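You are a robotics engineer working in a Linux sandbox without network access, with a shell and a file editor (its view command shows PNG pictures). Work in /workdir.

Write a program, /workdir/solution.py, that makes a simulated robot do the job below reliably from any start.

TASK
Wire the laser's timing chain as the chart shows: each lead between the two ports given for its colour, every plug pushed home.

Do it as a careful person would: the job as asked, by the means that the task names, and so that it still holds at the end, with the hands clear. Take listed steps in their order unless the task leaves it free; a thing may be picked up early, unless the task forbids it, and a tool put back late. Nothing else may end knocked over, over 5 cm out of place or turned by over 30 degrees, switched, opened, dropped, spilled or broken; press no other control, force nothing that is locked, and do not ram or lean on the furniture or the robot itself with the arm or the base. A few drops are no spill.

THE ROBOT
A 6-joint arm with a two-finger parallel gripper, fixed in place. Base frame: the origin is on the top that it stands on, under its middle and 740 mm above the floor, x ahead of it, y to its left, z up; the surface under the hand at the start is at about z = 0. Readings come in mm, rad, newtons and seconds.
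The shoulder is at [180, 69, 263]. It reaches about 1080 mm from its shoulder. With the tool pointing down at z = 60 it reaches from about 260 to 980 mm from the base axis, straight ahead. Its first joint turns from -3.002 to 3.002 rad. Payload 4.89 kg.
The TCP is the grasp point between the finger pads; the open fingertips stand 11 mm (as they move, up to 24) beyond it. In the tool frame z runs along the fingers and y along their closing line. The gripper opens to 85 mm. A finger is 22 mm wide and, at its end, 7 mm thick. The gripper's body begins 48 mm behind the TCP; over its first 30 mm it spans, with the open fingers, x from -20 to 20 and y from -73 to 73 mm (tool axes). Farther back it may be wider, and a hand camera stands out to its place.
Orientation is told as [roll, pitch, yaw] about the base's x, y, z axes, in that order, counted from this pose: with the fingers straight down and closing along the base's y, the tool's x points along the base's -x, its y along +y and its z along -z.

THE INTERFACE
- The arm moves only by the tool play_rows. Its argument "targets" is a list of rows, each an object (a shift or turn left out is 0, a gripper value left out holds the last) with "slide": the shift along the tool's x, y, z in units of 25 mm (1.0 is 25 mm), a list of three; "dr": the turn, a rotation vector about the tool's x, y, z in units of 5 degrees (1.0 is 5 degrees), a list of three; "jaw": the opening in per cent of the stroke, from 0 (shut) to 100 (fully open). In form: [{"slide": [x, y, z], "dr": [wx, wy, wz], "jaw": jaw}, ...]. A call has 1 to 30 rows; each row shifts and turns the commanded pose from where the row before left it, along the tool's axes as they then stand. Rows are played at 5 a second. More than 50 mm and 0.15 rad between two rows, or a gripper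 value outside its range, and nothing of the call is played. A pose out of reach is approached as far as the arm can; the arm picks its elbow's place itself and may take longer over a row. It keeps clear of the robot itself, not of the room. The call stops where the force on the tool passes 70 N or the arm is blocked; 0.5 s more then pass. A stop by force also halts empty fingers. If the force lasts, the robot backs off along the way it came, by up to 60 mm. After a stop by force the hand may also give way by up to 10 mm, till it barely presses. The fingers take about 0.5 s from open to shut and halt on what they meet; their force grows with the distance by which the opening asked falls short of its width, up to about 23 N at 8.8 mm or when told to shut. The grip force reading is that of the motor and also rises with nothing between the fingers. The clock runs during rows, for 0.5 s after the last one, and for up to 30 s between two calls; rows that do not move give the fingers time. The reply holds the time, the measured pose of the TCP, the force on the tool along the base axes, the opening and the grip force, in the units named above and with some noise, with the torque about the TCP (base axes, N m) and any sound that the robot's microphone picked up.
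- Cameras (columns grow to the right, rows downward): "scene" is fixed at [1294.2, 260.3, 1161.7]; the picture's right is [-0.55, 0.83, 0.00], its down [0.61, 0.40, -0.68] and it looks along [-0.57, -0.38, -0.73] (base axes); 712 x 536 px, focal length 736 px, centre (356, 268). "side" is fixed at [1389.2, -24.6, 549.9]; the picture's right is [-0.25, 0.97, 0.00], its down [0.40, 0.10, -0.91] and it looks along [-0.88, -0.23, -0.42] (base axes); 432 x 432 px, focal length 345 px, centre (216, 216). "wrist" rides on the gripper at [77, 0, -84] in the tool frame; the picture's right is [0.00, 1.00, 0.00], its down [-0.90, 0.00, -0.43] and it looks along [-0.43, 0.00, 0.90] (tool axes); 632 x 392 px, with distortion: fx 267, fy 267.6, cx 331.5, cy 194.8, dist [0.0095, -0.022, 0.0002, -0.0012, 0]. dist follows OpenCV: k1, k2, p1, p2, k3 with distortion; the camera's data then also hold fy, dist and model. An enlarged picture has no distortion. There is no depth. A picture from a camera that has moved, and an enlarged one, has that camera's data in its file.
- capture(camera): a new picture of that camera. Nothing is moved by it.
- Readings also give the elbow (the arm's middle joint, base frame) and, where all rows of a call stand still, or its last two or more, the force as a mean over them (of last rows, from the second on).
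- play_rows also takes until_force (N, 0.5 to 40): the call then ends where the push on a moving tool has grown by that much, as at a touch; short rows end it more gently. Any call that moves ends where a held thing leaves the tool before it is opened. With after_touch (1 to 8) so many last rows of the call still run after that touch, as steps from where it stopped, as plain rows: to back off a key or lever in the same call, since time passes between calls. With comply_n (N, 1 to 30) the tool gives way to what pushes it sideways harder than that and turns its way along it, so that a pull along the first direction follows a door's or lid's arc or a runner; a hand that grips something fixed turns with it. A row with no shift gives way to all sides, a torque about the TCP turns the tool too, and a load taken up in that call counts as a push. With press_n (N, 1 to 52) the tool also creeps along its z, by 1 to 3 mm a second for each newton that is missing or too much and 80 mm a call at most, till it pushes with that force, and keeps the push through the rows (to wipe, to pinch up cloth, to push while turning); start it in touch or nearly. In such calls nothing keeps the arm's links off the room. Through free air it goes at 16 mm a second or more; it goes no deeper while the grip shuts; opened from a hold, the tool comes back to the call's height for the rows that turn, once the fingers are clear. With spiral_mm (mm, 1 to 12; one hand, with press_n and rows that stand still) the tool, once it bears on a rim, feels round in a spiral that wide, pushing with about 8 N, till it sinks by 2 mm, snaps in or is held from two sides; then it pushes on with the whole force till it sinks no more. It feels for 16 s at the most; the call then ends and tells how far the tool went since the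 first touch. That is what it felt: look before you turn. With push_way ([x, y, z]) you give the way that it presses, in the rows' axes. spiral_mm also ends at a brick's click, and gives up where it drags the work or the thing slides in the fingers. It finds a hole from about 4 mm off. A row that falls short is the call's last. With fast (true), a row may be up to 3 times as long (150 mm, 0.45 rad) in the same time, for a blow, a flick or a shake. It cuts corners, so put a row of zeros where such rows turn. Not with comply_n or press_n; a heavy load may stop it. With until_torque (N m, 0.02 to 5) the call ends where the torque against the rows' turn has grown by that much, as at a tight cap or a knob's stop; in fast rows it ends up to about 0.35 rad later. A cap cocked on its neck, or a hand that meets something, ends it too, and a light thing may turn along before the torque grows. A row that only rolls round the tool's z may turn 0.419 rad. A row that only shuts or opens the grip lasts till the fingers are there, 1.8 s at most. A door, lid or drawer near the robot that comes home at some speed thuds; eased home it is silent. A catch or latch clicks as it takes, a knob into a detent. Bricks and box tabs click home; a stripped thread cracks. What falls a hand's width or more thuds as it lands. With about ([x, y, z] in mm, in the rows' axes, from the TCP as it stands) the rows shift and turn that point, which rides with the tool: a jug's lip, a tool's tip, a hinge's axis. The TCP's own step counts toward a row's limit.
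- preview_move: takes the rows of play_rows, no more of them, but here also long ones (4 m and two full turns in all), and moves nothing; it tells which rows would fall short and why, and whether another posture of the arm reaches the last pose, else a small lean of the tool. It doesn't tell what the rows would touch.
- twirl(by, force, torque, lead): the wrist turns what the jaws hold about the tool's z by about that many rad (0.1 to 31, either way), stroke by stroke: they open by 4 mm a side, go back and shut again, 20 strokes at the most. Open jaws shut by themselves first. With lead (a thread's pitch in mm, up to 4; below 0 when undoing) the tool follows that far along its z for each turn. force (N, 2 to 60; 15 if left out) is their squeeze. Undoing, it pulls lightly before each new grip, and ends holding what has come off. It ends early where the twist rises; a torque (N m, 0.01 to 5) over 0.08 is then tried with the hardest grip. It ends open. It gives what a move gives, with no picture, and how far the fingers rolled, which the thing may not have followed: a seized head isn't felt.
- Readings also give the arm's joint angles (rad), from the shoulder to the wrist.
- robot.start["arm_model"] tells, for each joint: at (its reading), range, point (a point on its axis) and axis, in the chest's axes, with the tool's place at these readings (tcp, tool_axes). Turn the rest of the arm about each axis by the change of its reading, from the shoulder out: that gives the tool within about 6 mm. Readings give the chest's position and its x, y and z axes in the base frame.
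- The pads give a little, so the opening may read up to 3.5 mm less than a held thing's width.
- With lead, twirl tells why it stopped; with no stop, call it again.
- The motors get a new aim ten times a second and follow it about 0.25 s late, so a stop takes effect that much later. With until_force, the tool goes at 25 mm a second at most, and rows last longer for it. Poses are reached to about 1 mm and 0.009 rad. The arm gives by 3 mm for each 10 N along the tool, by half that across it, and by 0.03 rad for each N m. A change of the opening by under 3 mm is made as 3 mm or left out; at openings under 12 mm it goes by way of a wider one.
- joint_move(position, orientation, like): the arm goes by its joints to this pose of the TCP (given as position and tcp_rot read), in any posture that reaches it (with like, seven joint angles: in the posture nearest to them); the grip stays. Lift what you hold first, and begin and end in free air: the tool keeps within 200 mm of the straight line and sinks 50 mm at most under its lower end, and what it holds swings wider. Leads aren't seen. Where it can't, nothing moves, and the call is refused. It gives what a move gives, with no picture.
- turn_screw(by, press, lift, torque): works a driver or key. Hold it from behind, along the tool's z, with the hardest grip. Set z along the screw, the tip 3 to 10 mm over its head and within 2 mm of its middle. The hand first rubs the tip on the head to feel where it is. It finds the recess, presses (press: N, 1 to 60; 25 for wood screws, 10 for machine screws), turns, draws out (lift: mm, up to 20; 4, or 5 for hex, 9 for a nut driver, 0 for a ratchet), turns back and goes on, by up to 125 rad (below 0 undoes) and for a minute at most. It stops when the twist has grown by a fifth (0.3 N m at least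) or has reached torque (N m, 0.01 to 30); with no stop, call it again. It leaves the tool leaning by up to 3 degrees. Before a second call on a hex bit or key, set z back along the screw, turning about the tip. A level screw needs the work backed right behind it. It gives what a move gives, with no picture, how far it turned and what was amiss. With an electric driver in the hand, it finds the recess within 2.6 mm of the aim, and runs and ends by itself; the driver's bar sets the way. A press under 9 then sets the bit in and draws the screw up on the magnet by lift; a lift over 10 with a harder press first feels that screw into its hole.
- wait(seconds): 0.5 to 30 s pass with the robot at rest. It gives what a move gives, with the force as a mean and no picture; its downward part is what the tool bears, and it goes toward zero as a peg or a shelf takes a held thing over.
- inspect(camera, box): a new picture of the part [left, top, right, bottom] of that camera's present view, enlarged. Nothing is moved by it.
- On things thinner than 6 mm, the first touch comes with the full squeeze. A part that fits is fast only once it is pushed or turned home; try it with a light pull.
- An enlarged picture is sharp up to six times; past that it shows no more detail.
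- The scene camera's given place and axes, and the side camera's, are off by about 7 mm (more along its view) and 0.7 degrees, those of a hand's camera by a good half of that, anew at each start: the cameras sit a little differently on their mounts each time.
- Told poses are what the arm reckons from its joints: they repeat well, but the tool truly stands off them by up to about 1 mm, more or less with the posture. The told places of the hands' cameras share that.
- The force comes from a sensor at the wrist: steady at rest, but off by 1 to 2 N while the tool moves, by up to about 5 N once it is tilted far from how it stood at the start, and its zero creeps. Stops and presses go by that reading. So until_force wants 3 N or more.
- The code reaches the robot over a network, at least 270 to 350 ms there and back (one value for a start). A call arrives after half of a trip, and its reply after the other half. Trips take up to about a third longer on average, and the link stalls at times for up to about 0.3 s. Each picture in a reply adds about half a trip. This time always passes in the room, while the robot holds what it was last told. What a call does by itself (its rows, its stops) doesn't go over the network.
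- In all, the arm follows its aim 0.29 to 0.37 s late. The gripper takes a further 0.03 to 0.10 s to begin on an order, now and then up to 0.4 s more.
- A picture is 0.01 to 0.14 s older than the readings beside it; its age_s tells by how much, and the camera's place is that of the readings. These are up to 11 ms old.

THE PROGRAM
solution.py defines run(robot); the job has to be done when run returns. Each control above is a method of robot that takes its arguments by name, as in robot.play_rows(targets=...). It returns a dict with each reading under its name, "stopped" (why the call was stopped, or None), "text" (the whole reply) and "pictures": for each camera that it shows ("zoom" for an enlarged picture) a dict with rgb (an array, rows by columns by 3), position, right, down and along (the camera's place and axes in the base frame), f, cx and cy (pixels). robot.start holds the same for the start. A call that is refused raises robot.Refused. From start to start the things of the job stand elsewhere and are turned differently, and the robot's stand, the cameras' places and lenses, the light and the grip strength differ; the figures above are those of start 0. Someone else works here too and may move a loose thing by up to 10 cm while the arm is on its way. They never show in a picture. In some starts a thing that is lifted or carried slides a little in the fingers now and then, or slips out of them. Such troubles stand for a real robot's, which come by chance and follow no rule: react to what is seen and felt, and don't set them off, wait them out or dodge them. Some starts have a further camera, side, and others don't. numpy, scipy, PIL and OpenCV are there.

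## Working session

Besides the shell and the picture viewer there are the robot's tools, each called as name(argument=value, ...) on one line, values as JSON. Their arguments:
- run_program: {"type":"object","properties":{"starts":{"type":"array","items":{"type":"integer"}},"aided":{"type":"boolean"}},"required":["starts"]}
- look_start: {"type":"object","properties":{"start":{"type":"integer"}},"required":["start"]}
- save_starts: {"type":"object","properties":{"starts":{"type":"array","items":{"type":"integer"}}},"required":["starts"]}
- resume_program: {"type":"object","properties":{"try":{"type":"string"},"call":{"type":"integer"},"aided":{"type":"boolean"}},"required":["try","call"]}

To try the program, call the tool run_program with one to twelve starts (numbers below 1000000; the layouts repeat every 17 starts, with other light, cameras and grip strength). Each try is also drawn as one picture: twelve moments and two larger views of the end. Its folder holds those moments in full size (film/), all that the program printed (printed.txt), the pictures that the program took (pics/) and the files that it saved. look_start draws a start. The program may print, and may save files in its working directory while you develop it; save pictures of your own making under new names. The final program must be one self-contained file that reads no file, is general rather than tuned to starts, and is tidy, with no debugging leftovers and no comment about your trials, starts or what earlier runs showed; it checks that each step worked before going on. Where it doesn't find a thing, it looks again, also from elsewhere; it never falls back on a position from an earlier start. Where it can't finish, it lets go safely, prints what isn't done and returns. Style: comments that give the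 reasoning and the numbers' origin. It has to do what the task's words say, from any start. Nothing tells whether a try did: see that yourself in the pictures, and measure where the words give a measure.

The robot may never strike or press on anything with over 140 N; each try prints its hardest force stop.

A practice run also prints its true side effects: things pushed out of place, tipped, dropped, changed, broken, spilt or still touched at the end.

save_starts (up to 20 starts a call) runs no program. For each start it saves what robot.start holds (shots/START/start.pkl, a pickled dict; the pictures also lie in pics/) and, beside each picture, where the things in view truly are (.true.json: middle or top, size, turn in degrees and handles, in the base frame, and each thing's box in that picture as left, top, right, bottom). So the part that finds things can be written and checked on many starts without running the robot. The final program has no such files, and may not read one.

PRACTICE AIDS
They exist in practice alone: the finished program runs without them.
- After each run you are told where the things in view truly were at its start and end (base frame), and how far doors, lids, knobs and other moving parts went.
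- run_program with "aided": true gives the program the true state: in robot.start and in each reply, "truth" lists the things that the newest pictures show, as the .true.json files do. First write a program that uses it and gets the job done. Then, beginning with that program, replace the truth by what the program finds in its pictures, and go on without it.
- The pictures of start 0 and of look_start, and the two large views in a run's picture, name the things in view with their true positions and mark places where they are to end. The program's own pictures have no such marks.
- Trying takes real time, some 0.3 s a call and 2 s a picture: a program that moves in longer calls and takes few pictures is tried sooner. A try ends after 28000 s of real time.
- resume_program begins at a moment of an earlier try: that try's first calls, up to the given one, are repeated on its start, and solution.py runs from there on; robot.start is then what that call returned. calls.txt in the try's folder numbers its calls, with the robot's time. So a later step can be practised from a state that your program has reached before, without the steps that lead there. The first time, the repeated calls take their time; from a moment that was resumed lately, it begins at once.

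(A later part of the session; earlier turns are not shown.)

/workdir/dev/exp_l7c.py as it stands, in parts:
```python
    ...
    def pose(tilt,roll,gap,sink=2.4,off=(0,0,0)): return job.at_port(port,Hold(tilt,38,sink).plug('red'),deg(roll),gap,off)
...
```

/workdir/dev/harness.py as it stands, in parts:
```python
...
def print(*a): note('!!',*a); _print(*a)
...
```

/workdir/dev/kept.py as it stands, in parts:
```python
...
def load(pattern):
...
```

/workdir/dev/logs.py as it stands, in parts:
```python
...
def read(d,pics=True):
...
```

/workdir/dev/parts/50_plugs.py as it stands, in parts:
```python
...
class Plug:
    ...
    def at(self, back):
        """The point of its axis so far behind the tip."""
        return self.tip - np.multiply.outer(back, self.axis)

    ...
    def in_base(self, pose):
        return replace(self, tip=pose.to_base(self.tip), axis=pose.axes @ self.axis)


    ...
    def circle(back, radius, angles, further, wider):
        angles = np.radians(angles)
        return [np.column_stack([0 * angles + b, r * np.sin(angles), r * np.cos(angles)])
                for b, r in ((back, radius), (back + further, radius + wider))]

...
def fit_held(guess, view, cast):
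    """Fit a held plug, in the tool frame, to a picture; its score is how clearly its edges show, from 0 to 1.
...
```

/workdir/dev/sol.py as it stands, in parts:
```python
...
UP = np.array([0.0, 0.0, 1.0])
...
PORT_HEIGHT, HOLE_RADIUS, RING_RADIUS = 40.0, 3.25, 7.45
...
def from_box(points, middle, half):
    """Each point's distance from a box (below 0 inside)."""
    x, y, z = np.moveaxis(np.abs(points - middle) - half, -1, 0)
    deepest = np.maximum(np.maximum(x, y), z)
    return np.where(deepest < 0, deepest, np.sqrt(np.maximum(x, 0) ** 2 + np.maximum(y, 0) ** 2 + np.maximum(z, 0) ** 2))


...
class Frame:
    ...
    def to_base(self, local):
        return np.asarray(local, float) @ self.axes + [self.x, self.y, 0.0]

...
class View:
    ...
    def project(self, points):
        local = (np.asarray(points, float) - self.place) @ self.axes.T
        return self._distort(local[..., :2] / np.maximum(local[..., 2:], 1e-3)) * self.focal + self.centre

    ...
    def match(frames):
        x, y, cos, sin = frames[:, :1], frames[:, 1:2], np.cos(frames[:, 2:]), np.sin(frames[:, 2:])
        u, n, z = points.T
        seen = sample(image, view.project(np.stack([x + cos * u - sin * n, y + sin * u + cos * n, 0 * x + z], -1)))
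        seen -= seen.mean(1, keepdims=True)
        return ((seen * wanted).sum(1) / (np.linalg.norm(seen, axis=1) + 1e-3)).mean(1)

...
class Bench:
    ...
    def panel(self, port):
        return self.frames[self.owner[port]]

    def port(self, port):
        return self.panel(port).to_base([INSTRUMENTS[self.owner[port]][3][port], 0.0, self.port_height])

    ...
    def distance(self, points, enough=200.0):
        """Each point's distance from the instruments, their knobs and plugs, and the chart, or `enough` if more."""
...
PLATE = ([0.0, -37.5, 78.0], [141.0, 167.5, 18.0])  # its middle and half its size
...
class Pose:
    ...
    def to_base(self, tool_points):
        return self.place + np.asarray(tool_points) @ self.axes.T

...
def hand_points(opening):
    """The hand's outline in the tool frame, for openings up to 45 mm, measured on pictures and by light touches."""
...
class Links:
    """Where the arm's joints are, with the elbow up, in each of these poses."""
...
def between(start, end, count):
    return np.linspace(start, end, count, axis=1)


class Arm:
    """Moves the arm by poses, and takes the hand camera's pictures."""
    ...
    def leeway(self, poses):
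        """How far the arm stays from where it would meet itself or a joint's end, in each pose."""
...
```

```bash
cd /workdir/dev; cat parts/40_arm.py
```

```text
# ------------------------------------------------------------------------------------------------ the arm

TOOL_DOWN = np.diag([-1.0, 1.0, -1.0])
UPPER_ARM, FOREARM = 425.0, 392.0  # as the arm's model tells them, like the wrist's offsets in `Links`

# The robot stops its parts short of one another. The least distances that it allows between their centre lines were
# fitted to previews of moves, to about 3 mm: from the upper arm, the forearm, the column, the mast and the foot plate.
KEPT_APART = {
    "forearm": (None, None, 148, 80, 63),
    "first wrist": (None, None, 120, 100, 75),
    "second wrist": (144, None, None, 100, None),
    "hand": (120, 107, 110, 90, 57),
    "knuckles": (70, 69, 80, 60, 30),
    "camera": (70, 40, 80, 60, 31),
    "fingers": (None, None, None, None, 12),
}
MAST = np.array([-98.0, -168.0, 0.0])
PLATE = ([0.0, -37.5, 78.0], [141.0, 167.5, 18.0])  # its middle and half its size
# Shifts and turns that are tried on a pose to get it clear of something; none is downward, where the leads lie.
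NUDGES = np.random.default_rng(0).normal(size=(60, 6)) * [30, 30, 25, 0.25, 0.15, 0.1]
NUDGES[:, 2] = np.abs(NUDGES[:, 2])
HUBS = ((-130, 150, 130), (0, 170, 130), (150, 170, 130))  # places (u, n, z) before the row where the hand has room to turn


@dataclass(frozen=True)
class Pose:
    """A pose of the TCP. The camera is at the hand's back, and `heading` is the level way to its front.

    `tilt` swings the fingers forward from straight down; `roll` then turns the hand about the heading.
    """
    place: np.ndarray
    heading: float
    tilt: float = 0.0
    roll: float = 0.0

    @staticmethod
    def of(place, axes):
        heading, roll, pitch = Rotation.from_matrix(axes @ TOOL_DOWN).as_euler("ZXY")
        return Pose(np.array(place, float), heading, -pitch, roll)

    @cached_property
    def axes(self):
        """The tool's axes as columns."""
        return tool_axes([self])[0]

    def to_base(self, tool_points):
        return self.place + np.asarray(tool_points) @ self.axes.T

    def to_tool(self, points):
        return (np.asarray(points) - self.place) @ self.axes

    def moved(self, shift, heading=0.0, tilt=0.0, roll=0.0):
        return Pose(self.place + shift, self.heading + heading, self.tilt + tilt, self.roll + roll)

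    def putting(self, tool_point, at):
        """The same attitude, placed so that this point of the tool comes to lie there."""
        return replace(self, place=at - self.axes @ tool_point)

    def turn_to(self, other):
        return math.hypot(other.heading - self.heading, other.tilt - self.tilt) + abs(other.roll - self.roll)

    def apart(self, other):
        """A distance between poses, in which a turn counts by how far it takes the camera."""
        return math.dist(self.place, other.place) + 100 * self.turn_to(other)

    def toward(self, other, share):
        return self.moved((other.place - self.place) * share, (other.heading - self.heading) * share,
                          (other.tilt - self.tilt) * share, (other.roll - self.roll) * share)


def tool_axes(poses):
    return Rotation.from_euler("ZXY", [(pose.heading, pose.roll, -pose.tilt) for pose in poses]).as_matrix() @ TOOL_DOWN


def steps_along(start, way, step, turn):
    """Poses along the way, at most so far and so much turned from one another."""
    steps = []
    for a, b in zip([start] + way, way):
        count = max(1, math.ceil(math.dist(a.place, b.place) / step), math.ceil(a.turn_to(b) / turn))
        steps += [a.toward(b, (i + 1) / count) for i in range(count)]
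    return steps


def rows_for(start, steps):
    return [{"slide": (a.to_tool(b.place) / 25).tolist(),
             "dr": (Rotation.from_matrix(a.axes.T @ b.axes).as_rotvec() / deg(5)).tolist()}
            for a, b in zip([start] + steps, steps)]


def box_points(xs, ys, zs):
    """Points about 6 mm apart on the surface of a box."""
    points = grid(*(np.linspace(a, b, 2 + int(abs(b - a) / 6)) for a, b in (xs, ys, zs)))
    return points[((points == points.min(0)) | (points == points.max(0))).any(1)]


@cache
def hand_points(opening):
    """The hand's outline in the tool frame, for openings up to 45 mm, measured on pictures and by light touches."""
    y = opening / 2
    finger = np.concatenate([
        box_points((-11, 11), (y, y + FINGER_THICKNESS), (-13, FINGER_END)),  # pad
        box_points((-7, 7), (y + FINGER_THICKNESS, y + 13), (-13, 17)),       # its back
        box_points((-15, 15), (y, y + 18), (-38, -13)),                       # lower knuckle
        box_points((-20, 20), (0, y + 14), (-88, -38)),                       # inner link
        box_points((-14, 14), (y + 18, y + 35), (-45, -19)),                  # outer link, in three steps
        box_points((-14, 14), (y + 18, 56 + y / 3), (-80, -45)),
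        box_points((-14, 14), (56, 65 + y / 3), (-80, -71)),
    ])
    angle, z = grid(np.linspace(0, math.tau, 32), np.linspace(-200, -100, 11)).T
    return np.concatenate([finger, finger * [1, -1, 1],
                           np.column_stack([40 * np.cos(angle), 40 * np.sin(angle), z]),  # body
                           box_points((-52.3, -32), (-18, 18), (-123, -83)),              # box at the front
                           box_points((64, 98), (-15, 15), (-118, -82))])                 # camera


class Links:
    """Where the arm's joints are, with the elbow up, in each of these poses."""

    def __init__(self, arm, poses):
        self.places, self.axes = np.array([pose.place for pose in poses]), tool_axes(poses)
        along, closing = self.axes[..., 2], self.axes[..., 1]
        self.wrist = self.places - along * arm.tool_length  # where the last two axes cross
        x, y, _ = (self.wrist - arm.pivot).T
        self.swing = np.arctan2(y, x) - np.arcsin(np.minimum(134 / np.maximum(np.hypot(x, y), 1), 1))
        self.side = np.column_stack([-np.sin(self.swing), np.cos(self.swing), 0 * x])  # the shoulder's axis
        inward = unit(np.cross(self.side, along))
        zero = np.cross(along, inward)
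        self.twist = np.arctan2(dot(np.cross(zero, closing), along), dot(zero, closing))  # the last joint's angle
        self.fifth = self.wrist + 100 * inward
        self.fourth = self.fifth - 127 * self.side
        self.shoulder = arm.pivot + 7 * self.side
        self.span = np.linalg.norm(self.fourth - self.shoulder, axis=1)
        lift = np.arccos(np.clip((UPPER_ARM ** 2 + self.span ** 2 - FOREARM ** 2) / (2 * UPPER_ARM * self.span), -1, 1))
        out = unit(self.fourth - self.shoulder)
        self.elbow = self.shoulder + UPPER_ARM * (np.cos(lift) * out.T + np.sin(lift) * np.cross(out, self.side).T).T

    def to_base(self, tool_points):
        """An array of poses by points by coordinates."""
        return self.places[:, None] + np.asarray(tool_points, float) @ self.axes.transpose(0, 2, 1)


def between(start, end, count):
    return np.linspace(start, end, count, axis=1)


class Arm:
    """Moves the arm by poses, and takes the hand camera's pictures."""

    def __init__(self, robot):
        self.robot = robot
        self.reading = robot.start
        model = robot.start["arm_model"]
        points, axes = np.array(model["point"]), np.array(model["axis"])
        self.pivot = points[0] + robot.start["chest position"]
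        self.tool_length = math.dist(points[5] + axes[5] * ((points[6] - points[5]) @ axes[5]), model["tcp"])
        self.twist_limit = model["range"][6][1] - deg(2)
        self.wide = View(robot.start["pictures"]["wrist"])
        self.camera_place = self.now.to_tool(self.wide.told_place)
        self.camera_axes = self.wide.told_axes @ self.now.axes
        self.camera_error = np.zeros(6)
        self.bench = None
        self.held = None  # the plug between the fingers, in the tool frame

    @property
    def now(self):
        axes = Rotation.from_euler("xyz", self.reading["tcp_rot"]).as_matrix() @ TOOL_DOWN
        return self.unwound([Pose.of(self.reading["position"], axes)])[0]

    @property
    def force(self):
        return np.array(self.reading.get("mean force", self.reading["ft_force"]), float)

    @property
    def width(self):
        return self.reading["grip_width"]

    def unwound(self, poses):
        """The poses with their headings counted so that going evenly between them keeps the last joint in range."""
        links = Links(self, poses)
        return [replace(pose, heading=heading + wrap(pose.heading - heading))
                for pose, heading in zip(poses, links.swing - links.twist)]

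    # ---- what is in the way

    def clearance(self, poses, opening=OPEN, enough=20.0, load=None):
        """How far the hand, the wrist and a plug `load` stay from everything but loose leads, in each pose."""
        links, hand = Links(self, poses), hand_points(round(opening))
        if load is not None:
            hand = np.concatenate([hand, load.at(np.array([0.0, BOOT_END]))])
        points = links.to_base(hand)
        # The wrist's housings, as balls of 55 mm radius.
        balls = np.concatenate([between(links.wrist, links.fifth, 3),
                                between(links.fifth, links.fourth - 13 * links.side, 3)], 1)
        return np.min([self.bench.distance(points, enough).min(1),
                       points[:, hand[:, 2] < -13, 2].min(1),  # only the pads may come near the bench top
                       np.minimum(self.bench.distance(balls, enough + 55), balls[..., 2]).min(1) - 55], 0)

    def leeway(self, poses):
        """How far the arm stays from where it would meet itself or a joint's end, in each pose."""
        links = Links(self, poses)
        elbow, fourth = links.elbow - 21 * links.side, links.fourth - 21 * links.side
        parts = {"forearm": between(elbow, fourth, 12),
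                 "first wrist": between(links.fourth - 10 * links.side, links.fifth - 5 * links.side, 5),
                 "second wrist": between(links.fifth + 0.09 * (links.wrist - links.fifth), links.wrist, 4),
                 "hand": links.to_base(grid([0], [0], np.linspace(-20, 137, 5) - self.tool_length)),
                 "knuckles": links.to_base(grid([0], [-46, 0, 46], [-46, -86])),
                 "camera": links.to_base([[77, 0, -100]]),
                 "fingers": links.to_base(grid([0], [-20, 20], [10]))}
        bodies = [(from_line, (links.shoulder + 130 * links.side)[:, None], (links.elbow + 130 * links.side)[:, None]),
                  (from_line, elbow[:, None], fourth[:, None]),
                  (from_line, self.pivot * [1, 1, 0], self.pivot - 12 * UP),
                  (from_line, MAST, MAST + 1500 * UP),
                  (from_box, *PLATE)]
        gaps = [distance(parts[name], *body).min(1) - least for name, leasts in KEPT_APART.items()
                for (distance, *body), least in zip(bodies, leasts) if least]
        return np.min(gaps + [UPPER_ARM + FOREARM - 15 - links.span, 150 * (self.twist_limit - np.abs(links.twist))], 0)

    def is_clear(self, poses, clearance, leeway=0.0, opening=OPEN):
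        return self.leeway(poses).min() >= leeway and self.clearance(poses, opening, clearance + 1).min() >= clearance

    def reaches(self, way):
        """Whether the arm can follow this way. Where that is a near thing, the robot is asked."""
        start, way = self.now, self.unwound(way)
        if self.leeway(steps_along(start, way, 15.0, 0.1)).min() > 12:
            return True
        for coarse in (1, 1.5, 2.5, 5, 10):  # a preview takes 30 rows at most
            steps = steps_along(start, way, 40 * coarse, 0.2 * coarse)
            if len(steps) <= 30:
                break
        try:
            return not self.robot.preview_move(targets=rows_for(start, steps)).get("would fall short")
        except self.robot.Refused:
            return False

    def route(self, start, goal, caution=5.0):
        """A way between two poses that keeps 12 mm off things and `caution` off the arm's limits; or None."""
        start, goal = self.unwound([start, goal])
        opening = min(max(self.width, OPEN), 45)

        def room(poses):
            return np.minimum(self.clearance(poses, opening, load=self.held), self.leeway(poses) + 12 - caution)

        # Either end may be in a tight place; from there the margin has to grow by and by.
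        ends = list(zip((start, goal), room([start, goal]) - 1.5))

        def spare(poses):
            return room(poses) - [min(12, *(at_end + 0.05 * pose.apart(end) for end, at_end in ends)) for pose in poses]

        def mend(a, b, depth):
            """Go straight, or else round the worst place of the straight way."""
            steps = steps_along(a, [b], 12.0, 0.08)
            spares = spare(steps)
            if spares.min() >= 0:
                return [b]
            for spread in (0.5, 1.2, 3)[:3 * depth]:
                trials = self.unwound([steps[spares.argmin()].moved(nudge[:3], *nudge[3:]) for nudge in spread * NUDGES])
                trials = list(itertools.compress(trials, spare(trials) >= 5 * spread))
                via = min(trials, key=lambda pose: a.apart(pose) + pose.apart(b), default=None)
                first = via and mend(a, via, depth - 1)
                second = first and mend(via, b, depth - 1)
                if second:
                    return first + second
            return None

        def by_hubs():
            """Ways that do the turning over the open bench."""
            hubs = [replace(start.toward(goal, share), place=self.bench.row.to_base(place), roll=0.0)
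                    for place in HUBS for share in (0.5, 1, 0)]
            for hub in sorted(self.unwound(hubs), key=lambda hub: start.apart(hub) + hub.apart(goal))[:6]:
                first = mend(start, hub, 2)
                second = first and mend(hub, goal, 2)
                yield second and first + second

        return mend(start, goal, 3) or next(filter(None, by_hubs()), None)

    def way_to(self, goal, via=(), then=()):
        """A way by the poses `via` to the goal, from where the arm can go on by `then`; or None."""
        via = list(via)
        for caution in (5.0, 12.0):
            way = self.route(via[-1] if via else self.now, goal, caution)
            if not way:
                break
            if self.reaches(via + way + list(then)):
                return via + way
        return None

    # ---- moving

    def _play(self, steps, jaw=None, **options):
        start = self.now
        while steps:
            part, steps = steps[:30], steps[30:]
            rows = rows_for(start, part)
            if jaw is not None:
                rows[0]["jaw"] = 100 * jaw / STROKE
            self.reading = self.robot.play_rows(targets=rows, **options)
            if self.reading["stopped"] or "short" in self.reading["text"]:
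                return False
            start = part[-1]
        return True

    def move(self, way, step=45.0, **options):
        """Go through these poses, `step` mm a row; True if nothing stopped the arm."""
        # The arm lags by 0.3 s and would cut the corners, so it stands still for a row at each.
        way = [pose for pose in self.unwound(way) for _ in range(2)][:-1]
        return self._play(steps_along(self.now, way, step, 0.14), **options)

    def feel_along(self, way, limit):
        """Go through these poses unless something holds the hand back by `limit`; True if it got to the end."""
        steps = steps_along(self.now, self.unwound(way), 20.0, 0.14)
        while True:
            start, width = self.now, self.width
            if self._play(steps, until_force=limit):
                return True
            # The sensor's zero wanders as the hand tilts. Such a stop doesn't come again at once, a real one does.
            now = self.now
            if not self.reading["stopped"] or start.apart(now) < 12 or self.width < width - 2:
                return False
            nearest = int(np.argmin([now.apart(pose) for pose in steps]))
            steps = steps_along(now, steps[min(nearest + 1, len(steps) - 1):], 25.0, 0.145)

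    def grip(self, opening):
        self.reading = self.robot.play_rows(targets=[{"jaw": 100 * opening / STROKE}])

    def rest(self):
        """Stand still for a moment; the force then read is a mean."""
        self.reading = self.robot.wait(seconds=0.5)

    def travel(self, goals, clearance=15.0, **how):
        """Go to the first of these poses that is clear and in reach; True if the arm got there."""
        for goal in goals:
            way = self.way_to(goal) if self.is_clear([goal], clearance, 3) else None
            if way:
                return self.move(way, **how)
        return False

    # ---- looking

    def viewpoint(self, target, heading, elevation, distance, drop=0.0):
        """The pose that looks at the target along this heading, so steeply down and from so far.

        The target then lies by `drop` off the picture's middle, away from the fingers.
        """
        steepness = math.atan2(self.camera_axes[2, 2], -self.camera_axes[2, 0])
        sight = level(heading) * math.cos(elevation) - UP * math.sin(elevation)
        return Pose(target, heading, steepness - elevation + drop).putting(self.camera_place, target - sight * distance)

    def viewpoints(self, target, heading, elevation, distance, drop=0.0):
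        """That viewpoint, and then others less and less like it, for where it is out of reach."""
        changes = grid([0, -15, 15, -30, -45, -60], [0, 7, -7, -14], [0, 30, 70], [0, -10, 10])
        for aside, steeper, farther, lower in changes[np.argsort(np.abs(changes) @ [1 / 15, 1 / 7, 1 / 30, 1 / 10])]:
            yield self.viewpoint(target, heading + deg(aside), elevation + deg(steeper), distance + farther, drop + deg(lower))

    def look(self, points=None):
        """A picture of the hand camera, enlarged to these points if any are given, with the TCP's pose as `pose`."""
        box = None
        if points is not None:
            now = self.now
            self.wide.told_axes, self.wide.told_place = self.camera_axes @ now.axes.T, now.to_base(self.camera_place)
            self.wide.correct(self.camera_error)
            pixels, size = self.wide.project(np.reshape(points, (-1, 3))), np.array(self.wide.rgb.shape[1::-1])
            pixels = np.clip(pixels, 0, size)
            # Keep the picture's own proportions; enlarging more than six times shows nothing more.
            half = size * min(max((np.ptp(pixels, axis=0) / size).max(), 1 / 6), 1) / 2
            middle = np.clip((pixels.min(0) + pixels.max(0)) / 2, half, size - half)
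            if half[0] < 0.4 * size[0]:
                box = [round(v) for v in (*(middle - half), *(middle + half))]
        if box:
            picture = self.robot.inspect(camera="wrist", box=box)["pictures"]["zoom"]
        else:
            picture = self.robot.capture(camera="wrist")["pictures"]["wrist"]
        view = View(picture, self.camera_error)
        axes = view.told_axes.T @ self.camera_axes
        view.pose = Pose.of(view.told_place - axes @ self.camera_place, axes)
        view.sway = self.sway(view)
        return view

    def sway(self, view):
        """What an error in each joint's angle, from the second to the fifth, adds to the camera's error in this view."""
        links = Links(self, [view.pose])
        points = np.concatenate([links.shoulder, links.elbow, links.fourth, links.fifth])
        axes = np.concatenate([links.side] * 3 + [unit(links.wrist - links.fifth)])
        return np.hstack([-axes @ view.told_axes.T, np.cross(axes, view.place - points) @ view.told_axes.T])
```

```bash
cd /workdir/dev; cat > t71.py <<'EOF'
import logs,re,glob,sys,os,numpy as np,collections
cnt=collections.Counter()
for f in sorted(glob.glob('../runs/04[5789]*/**/notes.txt',recursive=True)):
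    run=f.split('/')[2]
    L=logs.read(run,False)
    heard={i:rep['heard'] for i,(n,kw,rep) in enumerate(L) if isinstance(rep,dict) and 'heard' in rep}
    used=set()
    for l in open(f):
        m=re.match(r'\[(\d+)\]   push (\w+) (.*)',l)
        if not m: continue
        k=int(m[1]); p=re.findall(r'(-?\d+\.\d)/(-?\d+)',m[3]); n=len(p)
        hs=[(i-(k-n+1),heard[i]) for i in range(k-n+1,k+3) if i in heard]; used|=set(range(k-n+1,k+3))
        first=float(p[0][0])>-2
        cnt[first,m[2],tuple(h for _,h in hs)]+=1
        if first and (m[2]=='True')!=(len(hs)==1) or not first and hs: print(run,k,m[2],hs,' '.join(a+'/'+b for a,b in p))
    for i,h in heard.items():
        if i not in used: cnt['else',h]+=1
for k,v in cnt.items(): print(k,v)
EOF
python3 t71.py | cut -c1-220 | tail -40
```

```text
045_start4053 200 True [] 4.0/0 2.9/2 2.4/6 1.9/9 1.5/12 1.3/14 0.8/16 0.7/20 0.4/22 0.2/24 -1.9/23 -3.4/23 -3.4/23
045_start4053 219 True [(8, 'snap')] -4.0/0 -3.9/4 -4.0/10 -4.1/12 -4.6/15 -4.9/17 -4.9/19 -5.1/22 -8.9/15 -8.9/16
048_start5124 167 True [] 3.1/0 1.9/-0 -0.0/1 -0.9/4 -2.1/5 -3.3/8 -3.7/9 -3.8/11 -4.1/12 -4.6/14 -5.0/16 -5.4/18 -5.7/19 -5.8/22 -6.9/23 -7.7/23 -8.2/23
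048_start5124 380 True [] 0.9/0 -0.3/2 -0.4/8 -2.4/9 -3.0/7 -4.7/9 -5.2/11 -5.5/12 -6.2/15 -6.4/17
048_start5124 730 True [(3, 'snap')] -6.4/0 -6.4/3 -6.5/6 -8.2/9 -8.7/9 -9.5/10 -9.6/13 -9.5/14 -9.6/16
049_start5124 286 True [] 1.3/0 0.0/2 -1.3/5 -2.4/6 -3.5/8 -3.8/13 -3.9/13 -3.9/17 -4.1/21 -4.6/24 -5.0/26 -6.2/27 -8.1/27 -8.3/26
049_start5141 170 True [] 2.9/0 0.7/-0 0.0/2 -1.1/3 -2.4/5 -3.5/7 -3.9/9 -4.2/11 -4.6/12 -4.9/14 -5.2/16 -5.9/17 -6.2/19 -6.3/21 -6.3/24 -7.2/25 -7.6/25
049_start5141 190 True [(9, 'snap')] -4.4/0 -4.4/5 -4.4/8 -4.7/11 -5.0/12 -5.2/14 -6.0/16 -6.3/17 -7.1/18 -9.7/16 -9.7/15
(True, 'True', ('snap',)) 355
(True, 'True', ()) 5
(False, 'True', ('snap',)) 3
(True, 'False', ()) 13
(False, 'True', ()) 52
(False, 'False', ()) 13
```

```bash
cd /workdir/dev; cat > t72.py <<'EOF'
import logs,re,glob,sys,os,numpy as np,collections
rows=[]
for f in sorted(glob.glob('../runs/04[05789]*/**/notes.txt',recursive=True)):
    run=f.split('/')[2]
    L=logs.read(run,False)
    heard={i:rep['heard'] for i,(n,kw,rep) in enumerate(L) if isinstance(rep,dict) and 'heard' in rep}
    for l in open(f):
        m=re.match(r'\[(\d+)\]   push (\w+) (.*)',l)
        if not m: continue
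        k=int(m[1]); p=np.array(re.findall(r'(-?\d+\.\d)/(-?\d+)',m[3]),float); n=len(p)
        hs=[i-(k-n+1) for i in range(k-n+1,k+1) if i in heard]
        if not hs: continue
        j=hs[0]; d,F=p.T
        e=next((i for i in range(j+1,n) if F[i]>=13),n-1)
        rows.append((d[j-1]-d[e],d[j]-d[e],F[:j].max(),F[j],d[j]-d[-1],F[-1]))
r=np.array(rows); np.set_printoptions(precision=1,suppress=True,linewidth=200)
q=[0,1,5,25,50,75,95,99,100]
for name,c in zip(['before snap: to home','at snap: to home','peak before','F at snap','after snap gone','last F'],r.T): print(name,np.percentile(c,q))
print(len(r))
EOF
python3 t72.py; cat > t73.py <<'EOF'
from kept import *
import logs,sol
np.set_printoptions(precision=1,suppress=True,linewidth=200)
run=sys.argv[1]; ks=load(run); L=logs.read(run,True)
class R: start=L[0][2]
arm=Arm(R)
for i in range(int(sys.argv[2]),int(sys.argv[3])):
    k=[k for k in ks if k['calls']<=i][-1]; arm.bench=k['bench']
    if 'position' not in L[i][2]: continue
    arm.reading=L[i][2]; p=arm.now; links=Links(arm,[p]); hand=hand_points(13)
    pts=links.to_base(hand)[0]; d=arm.bench.distance(pts,30); m=hand[:,2]<-13
    balls=np.concatenate([between(links.wrist,links.fifth,3),between(links.fifth,links.fourth-13*links.side,3)],1)[0]
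    pl=from_box(pts,*PLATE)
    print(i,'inst',d.min().round(1),hand[d.argmin()],'bench',pts[m,2].min().round(1),'balls',(arm.bench.distance(balls,99)-55).round(0),'leeway',arm.leeway([p]).round(1),'plate',pl.min().round(1),hand[pl.argmin()],'F',arm.reading['ft_force'],'T',arm.reading['ft_torque'])
EOF
head -30 kept.py; python3 t73.py 049_start5138 372 386
```

```text
before snap: to home [1.2 1.4 1.8 3.9 4.1 4.3 4.5 4.7 4.8]
at snap: to home [-0.1  0.   0.   0.3  0.7  1.1  1.5  1.7  3.6]
peak before [ 6. 12. 13. 14. 14. 15. 16. 18. 23.]
F at snap [ 8.  8.  9.  9.  9. 10. 12. 14. 20.]
after snap gone [0.  0.  0.1 0.4 0.7 1.2 1.6 1.8 3.9]
last F [15.  15.  15.  16.  16.  17.  18.9 19.  20. ]
502
import sys; sys.path.insert(0,'/workdir/dev')
from sol import *
import pickle, glob
np.set_printoptions(precision=2,suppress=True,linewidth=200)
def load(pattern):
    out=[]
    for d in sorted(glob.glob('/workdir/runs/'+pattern)):
        with open(d+'/kept.pkl','rb') as f:
            while True:
                try: tag,call,cast,p,v,frames,ph=pickle.load(f)
                except Exception: break
                w=View.__new__(View); w.__dict__.update(v); w.rgb=cv2.imdecode(v['rgb'],1); w.pose=Pose(**v['pose'])
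                b=Bench(Frame(0,0,0)); b.frames={k:Frame(**x) for k,x in frames.items()}; b.port_height=ph
                out.append(dict(run=d.split('/')[-1],tag=tag,call=call,cast=cast,plug=Plug(**p),view=w,bench=b))
    return outTraceback (most recent call last):
  File "/workdir/dev/t73.py", line 8, in <module>
    k=[k for k in ks if k['calls']<=i][-1]; arm.bench=k['bench']
                        ~^^^^^^^^^
KeyError: 'calls'
```

```bash
cd /workdir/dev; sed -i "s/k\['calls'\]/k['call']/" t73.py; python3 t73.py 049_start5138 372 386 | cut -c1-220; echo; python3 t73.py 049_start5124 272 288 | cut -c1-220
```

```text
372 inst 5.4 [-52.3  18.  -83. ] bench 13.7 balls [44. 44. 44. 44. 44. 44.] leeway [13.7] plate 21.7 [ 98. -15. -82.] F [4.3, 4.3, 1.0] T [0.02, 0.15, -0.04]
373 inst 3.7 [-52.3  18.  -83. ] bench 13.9 balls [44. 44. 44. 44. 44. 44.] leeway [13.8] plate 22.7 [ 98. -15. -82.] F [7.6, 5.7, 1.3] T [0.05, 0.22, -0.07]
374 inst 3.0 [-52.3  18.  -83. ] bench 14.0 balls [44. 44. 44. 44. 44. 44.] leeway [13.7] plate 23.4 [ 98. -15. -82.] F [9.2, 7.2, 1.7] T [0.05, 0.21, -0.08]
375 inst 2.0 [-52.3  18.  -83. ] bench 14.2 balls [44. 44. 44. 44. 44. 44.] leeway [13.8] plate 24.2 [ 98. -15. -82.] F [10.3, 8.0, 2.1] T [0.05, 0.19, -0.1]
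376 inst 0.2 [-52.3  18.  -83. ] bench 14.0 balls [43. 44. 44. 44. 44. 44.] leeway [13.9] plate 24.8 [ 98. -15. -82.] F [7.1, 8.4, 0.8] T [0.1, 0.26, 0.01]
377 inst 0.3 [-52.3  18.  -83. ] bench 13.7 balls [44. 44. 44. 44. 44. 44.] leeway [13.8] plate 24.5 [ 98. -15. -82.] F [7.4, 12.1, 1.5] T [0.02, 0.31, 0.15]
378 inst 0.4 [-52.3  18.  -83. ] bench 13.8 balls [44. 44. 44. 44. 44. 44.] leeway [13.8] plate 24.0 [ 98. -15. -82.] F [6.3, 13.0, 1.9] T [-0.15, 0.15, 0.14]
379 inst -0.5 [-52.3 -18.  -83. ] bench 13.6 balls [44. 44. 44. 44. 44. 44.] leeway [13.6] plate 25.4 [ 98. -15. -82.] F [7.3, 13.2, -13.0] T [0.47, 1.51, 1.76]
380 inst -0.3 [-52.3 -18.  -83. ] bench 14.1 balls [44. 44. 44. 44. 44. 44.] leeway [13.1] plate 24.9 [ 98. -15. -82.] F [6.5, 3.7, 3.9] T [0.08, 0.34, -0.03]
381 inst -0.3 [-52.3  18.  -83. ] bench 13.8 balls [44. 44. 44. 44. 44. 44.] leeway [12.6] plate 24.7 [ 98. -15. -82.] F [6.5, 7.4, 0.9] T [-0.01, -0.12, -0.22]
382 inst -0.5 [-52.3 -18.  -83. ] bench 13.3 balls [44. 44. 44. 44. 44. 44.] leeway [12.5] plate 24.8 [ 98. -15. -82.] F [6.6, 21.6, -16.7] T [0.53, 1.93, 1.82]
383 inst -0.6 [-52.3 -18.  -83. ] bench 14.0 balls [44. 44. 44. 44. 44. 44.] leeway [12.4] plate 24.9 [ 98. -15. -82.] F [0.0, 5.6, -2.1] T [0.07, -0.01, -0.21]
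384 inst 2.2 [-52.3 -18.  -83. ] bench 14.2 balls [44. 44. 44. 44. 44. 44.] leeway [12.4] plate 22.6 [ 98. -15. -82.] F [-10.2, -7.5, -3.5] T [-0.04, 0.14, 0.27]
385 inst 2.3 [-52.3 -18.  -83. ] bench 14.0 balls [44. 44. 44. 44. 44. 44.] leeway [12.3] plate 22.5 [ 98. -15. -82.] F [0.5, -0.5, -0.4] T [0.02, 0.1, 0.03]

272 inst 0.9 [-52.3  18.  -83. ] bench 5.0 balls [36. 44. 44. 44. 44. 18.] leeway [-2.4] plate 10.5 [ 14.  -41.5 -34.6] F [1.5, 4.1, 2.6] T [-0.12, -0.35, 0.48]
273 inst 0.9 [-52.3  18.  -83. ] bench 4.9 balls [36. 44. 44. 44. 44. 18.] leeway [-2.4] plate 10.6 [ 14.  -41.5 -34.6] F [1.5, 4.2, 2.5] T [-0.13, -0.33, 0.49]
274 inst 0.2 [-52.3  18.  -83. ] bench 4.5 balls [36. 44. 44. 44. 44. 17.] leeway [-1.9] plate 11.5 [ 14.  -41.5 -34.6] F [0.0, 6.4, 3.7] T [-0.13, -0.35, 0.38]
275 inst 0.8 [-52.3  18.  -83. ] bench 3.4 balls [39. 44. 44. 44. 44. 17.] leeway [-2.1] plate 11.7 [ 14.  -41.5 -34.6] F [1.8, 8.7, 6.8] T [-0.19, -0.33, 0.42]
276 inst 1.8 [-52.3  18.  -83. ] bench 3.7 balls [42. 44. 44. 44. 44. 19.] leeway [-2.6] plate 11.3 [ 20.  -20.5 -38. ] F [2.1, 10.2, 4.7] T [-0.13, -0.34, 0.38]
277 inst 1.9 [-52.3  18.  -83. ] bench 4.0 balls [44. 44. 44. 44. 44. 20.] leeway [-2.5] plate 11.1 [ 20.  -20.5 -38. ] F [1.0, 13.0, 5.0] T [-0.15, -0.32, 0.35]
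278 inst 2.6 [-52.3  18.  -83. ] bench 3.1 balls [44. 44. 44. 44. 44. 20.] leeway [-2.8] plate 10.8 [ 20.  -20.5 -38. ] F [3.7, 16.9, 5.2] T [-0.1, -0.36, 0.3]
279 inst 4.6 [-52.3  18.  -83. ] bench 2.7 balls [44. 44. 44. 44. 44. 22.] leeway [-4.4] plate 9.1 [ 20.  -20.5 -38. ] F [4.2, 17.1, 5.4] T [-0.07, -0.38, 0.27]
280 inst 4.1 [-52.3  18.  -83. ] bench 2.7 balls [44. 44. 44. 44. 44. 22.] leeway [-4.3] plate 9.3 [ 20.  -20.5 -38. ] F [5.3, 20.9, 6.2] T [-0.07, -0.34, 0.17]
281 inst 3.5 [-52.3  18.  -83. ] bench 2.5 balls [44. 44. 44. 44. 44. 21.] leeway [-4.] plate 9.3 [ 20.  -20.5 -38. ] F [5.7, 25.3, 6.9] T [-0.08, -0.27, 0.09]
282 inst 2.9 [-52.3  18.  -83. ] bench 2.6 balls [44. 44. 44. 44. 44. 21.] leeway [-3.9] plate 9.1 [ 20.  -20.5 -38. ] F [6.7, 27.9, 8.1] T [-0.07, -0.34, 0.11]
283 inst 2.5 [-52.3  18.  -83. ] bench 2.6 balls [44. 44. 44. 44. 44. 20.] leeway [-3.6] plate 9.2 [ 20.  -20.5 -38. ] F [6.5, 30.1, 8.5] T [-0.08, -0.32, 0.08]
284 inst 1.1 [-52.3  18.  -83. ] bench 2.6 balls [44. 44. 44. 44. 44. 19.] leeway [-2.4] plate 10.2 [ 20.  -20.5 -38. ] F [6.3, 30.8, 9.0] T [-0.05, -0.29, -0.04]
285 inst -0.9 [-52.3  18.  -83. ] bench 2.8 balls [44. 44. 44. 44. 44. 19.] leeway [-0.5] plate 11.8 [ 20.  -20.5 -38. ] F [6.3, 30.2, 9.0] T [-0.06, -0.32, 0.02]
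286 inst -0.9 [-52.3  18.  -83. ] bench 2.8 balls [44. 44. 44. 44. 44. 19.] leeway [-0.5] plate 11.8 [ 20.  -20.5 -38. ] F [6.5, 30.3, 9.0] T [-0.07, -0.32, 0.06]
287 inst 1.2 [-52.3  18.  -83. ] bench 3.0 balls [44. 44. 44. 44. 44. 22.] leeway [-1.8] plate 10.7 [ 20.  -20.5 -38. ] F [-0.7, 7.9, 4.3] T [-0.13, -0.33, 0.39]
```

```bash
cd /workdir/dev; cat > t74.py <<'EOF'
from kept import *
tiles=[]
for run,calls in (('049_start5124',(227,237,271)),('049_start5141',None)):
    ks=[k for k in load(run) if k['tag']=='before' and k['view'].pose.roll<-1.2]
    for k in ks:
        if calls and k['call'] not in calls: continue
        v=k['view']; im=v.rgb.copy(); b=k['bench']
        seen=fit_held(k['plug'],v,k['cast'])
        ang=np.linspace(0,math.tau,24); ax=b.panel('TRIG').axes
        for p in v.project(b.port('TRIG')+RING_RADIUS*(np.outer(np.cos(ang),ax[0])+np.outer(np.sin(ang),UP))): cv2.circle(im,tuple(int(x) for x in p),1,(255,0,0),-1)
        pl=seen.in_base(v.pose)
        for p in v.project(pl.at(np.array([0,9.,17,41]))): cv2.circle(im,tuple(int(x) for x in p),2,(0,255,0),-1)
        tiles.append(cv2.resize(im,(632,392))[...,::-1]); print(run,k['call'],((pl.tip-b.port('TRIG'))@ax.T).round(1))
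tiles=tiles[:4]
while len(tiles)<4: tiles.append(0*tiles[0])
cv2.imwrite('m1.png',np.vstack([np.hstack(tiles[:2]),np.hstack(tiles[2:])]))
EOF
python3 t74.py; grep -n "def fit_held" -A48 parts/50_plugs.py
```

```text
049_start5124 227 [11.3  2.9 -1. ]
049_start5124 237 [12.1  1.6 -0.1]
049_start5124 271 [14.8  1.7 -0.2]
049_start5141 256 [12.7  5.7 -1.8]
257:def fit_held(guess, view, cast):
258-    """Fit a held plug, in the tool frame, to a picture; its score is how clearly its edges show, from 0 to 1.
259-
260-    The pads leave it free to slide along (10 mm), to sink (5 mm) and to swing (24 degrees). Aside it only seems to move,
261-    by the error that is left in the camera's place.
262-    """
263-    edges, across = held_edges()
264-    pivot = guess.at(30.0)
265-    tilt = math.asin(guess.axis[2])
266-
267-    def frames(x):
268-        along, rise, swing, aside = np.atleast_2d(x).T
269-        axis = np.column_stack([-np.cos(tilt + swing), 0 * swing, np.sin(tilt + swing)])
270-        up = np.cross([0, -1, 0], axis)
271-        return pivot + axis * (30 + along[:, None]) + up * rise[:, None] + np.outer(aside, [0, 1, 0]), axis, up
272-
273-    def pixels(x, points):
274-        tip, axis, up = (v[:, None] for v in frames(x))
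275-        return view.project(view.pose.to_base(tip - axis * points[:, :1] + points[:, 1:2] * [0, 1, 0] + up * points[:, 2:]))
276-
277-    best = np.zeros(4)
278-    scale = view.scale(view.pose.to_base(pivot))
279-    # Seen from the camera, sinking looks much like sliding back; only the plug's size tells them apart.
280-    sight = unit(pivot - view.pose.to_tool(view.place))
281-    sight = np.array([sight @ guess.axis, sight @ np.cross([0, -1, 0], guess.axis), 0, 0])
282-    ways = np.array([[-sight[1], sight[0], 0, 0], sight, [0, 0, deg(3), 0], [0, 0, 0, 1]])
283-    for soft, counts, steps in ((0.5, (14, 3, 11, 3), (0.5, 2.5, 0.7, 0.7)), (0.25, (3, 4, 4, 2), (0.2, 1.0, 0.25, 0.25)),
284-                                (0.15, (2, 4, 3, 2), (0.1, 0.4, 0.12, 0.1))):
285-        rgb = blur(view.rgb, soft * scale)
286-        image = np.dstack([np.log(rgb + 12), ink(rgb, guess.colour, cast)])
287-        if soft == 0.5:  # the wide search takes sharp edges only: the hand's shadow on the barrel is a strong but soft one
288-            image = 3 * (image - blur(image, 1.5 * soft * scale))
289-        trials = best + grid(*(np.arange(-count, count + 1) * step for count, step in zip(counts, steps))) @ ways
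290-        normals = unit(pixels(best, across) - pixels(best, edges)) * soft * scale
291-        places = pixels(trials, edges)
292-        fall = sample(image, places - normals) - sample(image, places + normals)
293-        # Light and shade vary, so any change counts; but at the collar it has to be the lead's colour that ends.
294-        contrast = np.where(edges[:, 0] == COLLAR_END, 2 * np.maximum(fall[..., 3], 0), np.linalg.norm(fall[..., :3], axis=-1))
295-        clear = (contrast / (contrast + 0.35)).mean(1)
296-        index = (clear - np.abs(trials @ np.linalg.inv(ways)) @ [0.002, 0.012, 0.008, 0.003]).argmax()  # the least slip wins
297-        best = trials[index]
298-    tip, axis, _ = frames(best)
299-    return Plug(guess.colour, tip[0], axis[0], clear[index])
300-
301-
```

View /workdir/dev/m1.png

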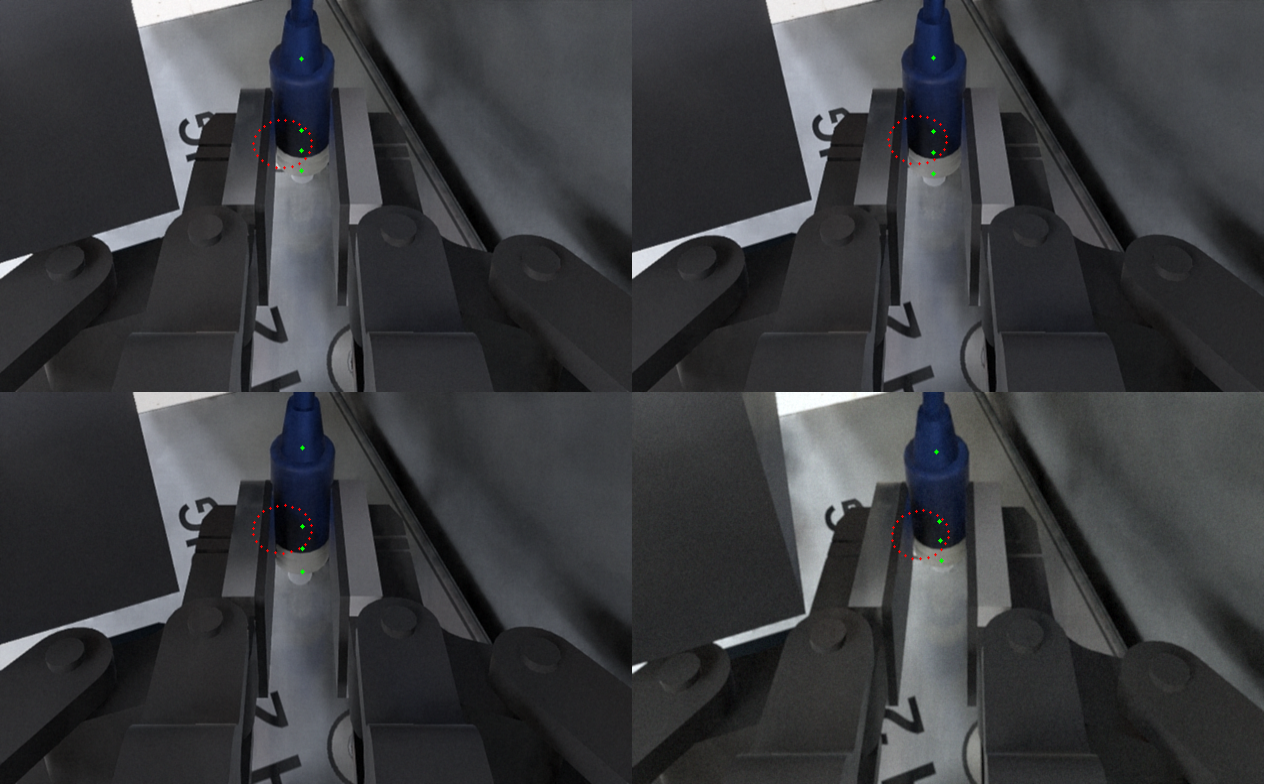

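```bash
cd /workdir/dev; cat > t75.py <<'EOF'
import glob,re,numpy as np
for f in sorted(glob.glob('../runs/0[34]*/**/notes.txt',recursive=True)):
    lines=open(f).read().split('\n'); out=[]
    for i,l in enumerate(lines):
        m=re.search(r'start \[([^]]*)\] \[([^]]*)\] (\S+) \[([^]]*)\]',l)
        if m and ' push ' in lines[i+1]:
            a=np.array(m[1].split(),float); b=np.array(m[2].split(),float)
            if b[1]>1.5: continue
            p=np.array(re.findall(r'(-?\d+\.\d)/(-?\d+)',lines[i+1]),float); d,F=p.T
            k=np.argmax(F>3.5); hard=F[k]-F[k-1]>4
            out.append(f"u{a[0]:+.1f},z{a[2]:+.1f},sw{m[3]}:{'IN' if d[-1]<-3 else 'rim'}{'h' if hard and d[-1]<-3 else ''}{'' if d[-1]>-3 else '/%d'%F.max()}")
    if out: print(f.split('/')[2],' '.join(out))
EOF
python3 t75.py | cut -c1-250
```

```text
034_start24 u+1.6,z+0.2,sw-5.0:IN/15
034_start41 u+1.1,z+0.4,sw-5.0:IN/15
034_start7 u+1.1,z-0.4,sw-5.0:IN/18
035_start58 u+1.1,z-0.6,sw-4.0:rim u+1.2,z-0.1,sw-3.5:rim u+1.8,z+2.0,sw-4.8:IN/16
035_start75 u+1.3,z-0.5,sw-4.2:INh/16
036_start58 u+1.8,z-0.4,sw-4.2:rim u+1.3,z+0.3,sw-3.7:IN/18
036_start92 u+1.1,z+0.2,sw-3.7:IN/17
038_start2013 u+1.8,z-0.3,sw-4.8:IN/17 u+1.4,z+0.1,sw-5.0:IN/20
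038_start3016 u+1.9,z+0.3,sw-4.5:rim u+1.3,z-0.7,sw-3.5:rim u+1.8,z+2.4,sw-1.5:rim u+1.9,z-1.5,sw-2.0:rim u+3.9,z-0.4,sw-0.3:rim u-0.1,z+0.4,sw0.0:IN/23 u+1.4,z-0.1,sw-3.7:IN/15
038_start3033 u+1.6,z+0.0,sw-2.5:IN/15 u+1.9,z-0.9,sw-2.8:IN/14
039_start3016 u+1.1,z+0.0,sw-4.8:rim u+1.7,z-0.1,sw-5.0:rim u+1.6,z+2.8,sw-4.0:rim u+0.7,z-3.0,sw-3.7:rim u+4.2,z+0.5,sw-2.5:rim u-0.8,z-0.0,sw-3.3:IN/16
039_start3050 u+1.8,z+0.2,sw-3.7:IN/15
042_start4036 u+1.3,z+0.5,sw-4.5:IN/15
045_start4053 u+0.9,z-0.3,sw-3.7:rim u+1.6,z+0.1,sw-3.3:IN/19
045_start4070 u+1.7,z-0.2,sw-3.3:IN/16
047_start5107 u+0.9,z-0.4,sw-4.0:IN/19
048_start5124 u+1.6,z-0.5,sw-3.3:rim u+1.3,z+0.2,sw-3.0:rim u+1.0,z+2.8,sw-2.5:rim u+1.7,z-2.5,sw-1.7:rim u+3.5,z-0.5,sw0.0:rim u-0.3,z+0.3,sw0.0:IN/29 u+1.3,z-0.3,sw-3.3:rim u+1.5,z+0.8,sw-3.3:INh/17
049_start5124 u+1.9,z-0.6,sw-4.2:rim u+1.7,z-0.0,sw-3.0:rim u+1.7,z+2.6,sw-1.2:rim u+1.2,z-1.6,sw-1.0:rim u+3.4,z+0.3,sw-0.3:rim u-1.4,z+0.5,sw-0.3:IN/27
049_start5141 u+1.1,z+0.1,sw-3.3:IN/16
049_start5158 u+1.9,z+0.1,sw-3.0:IN/16
```

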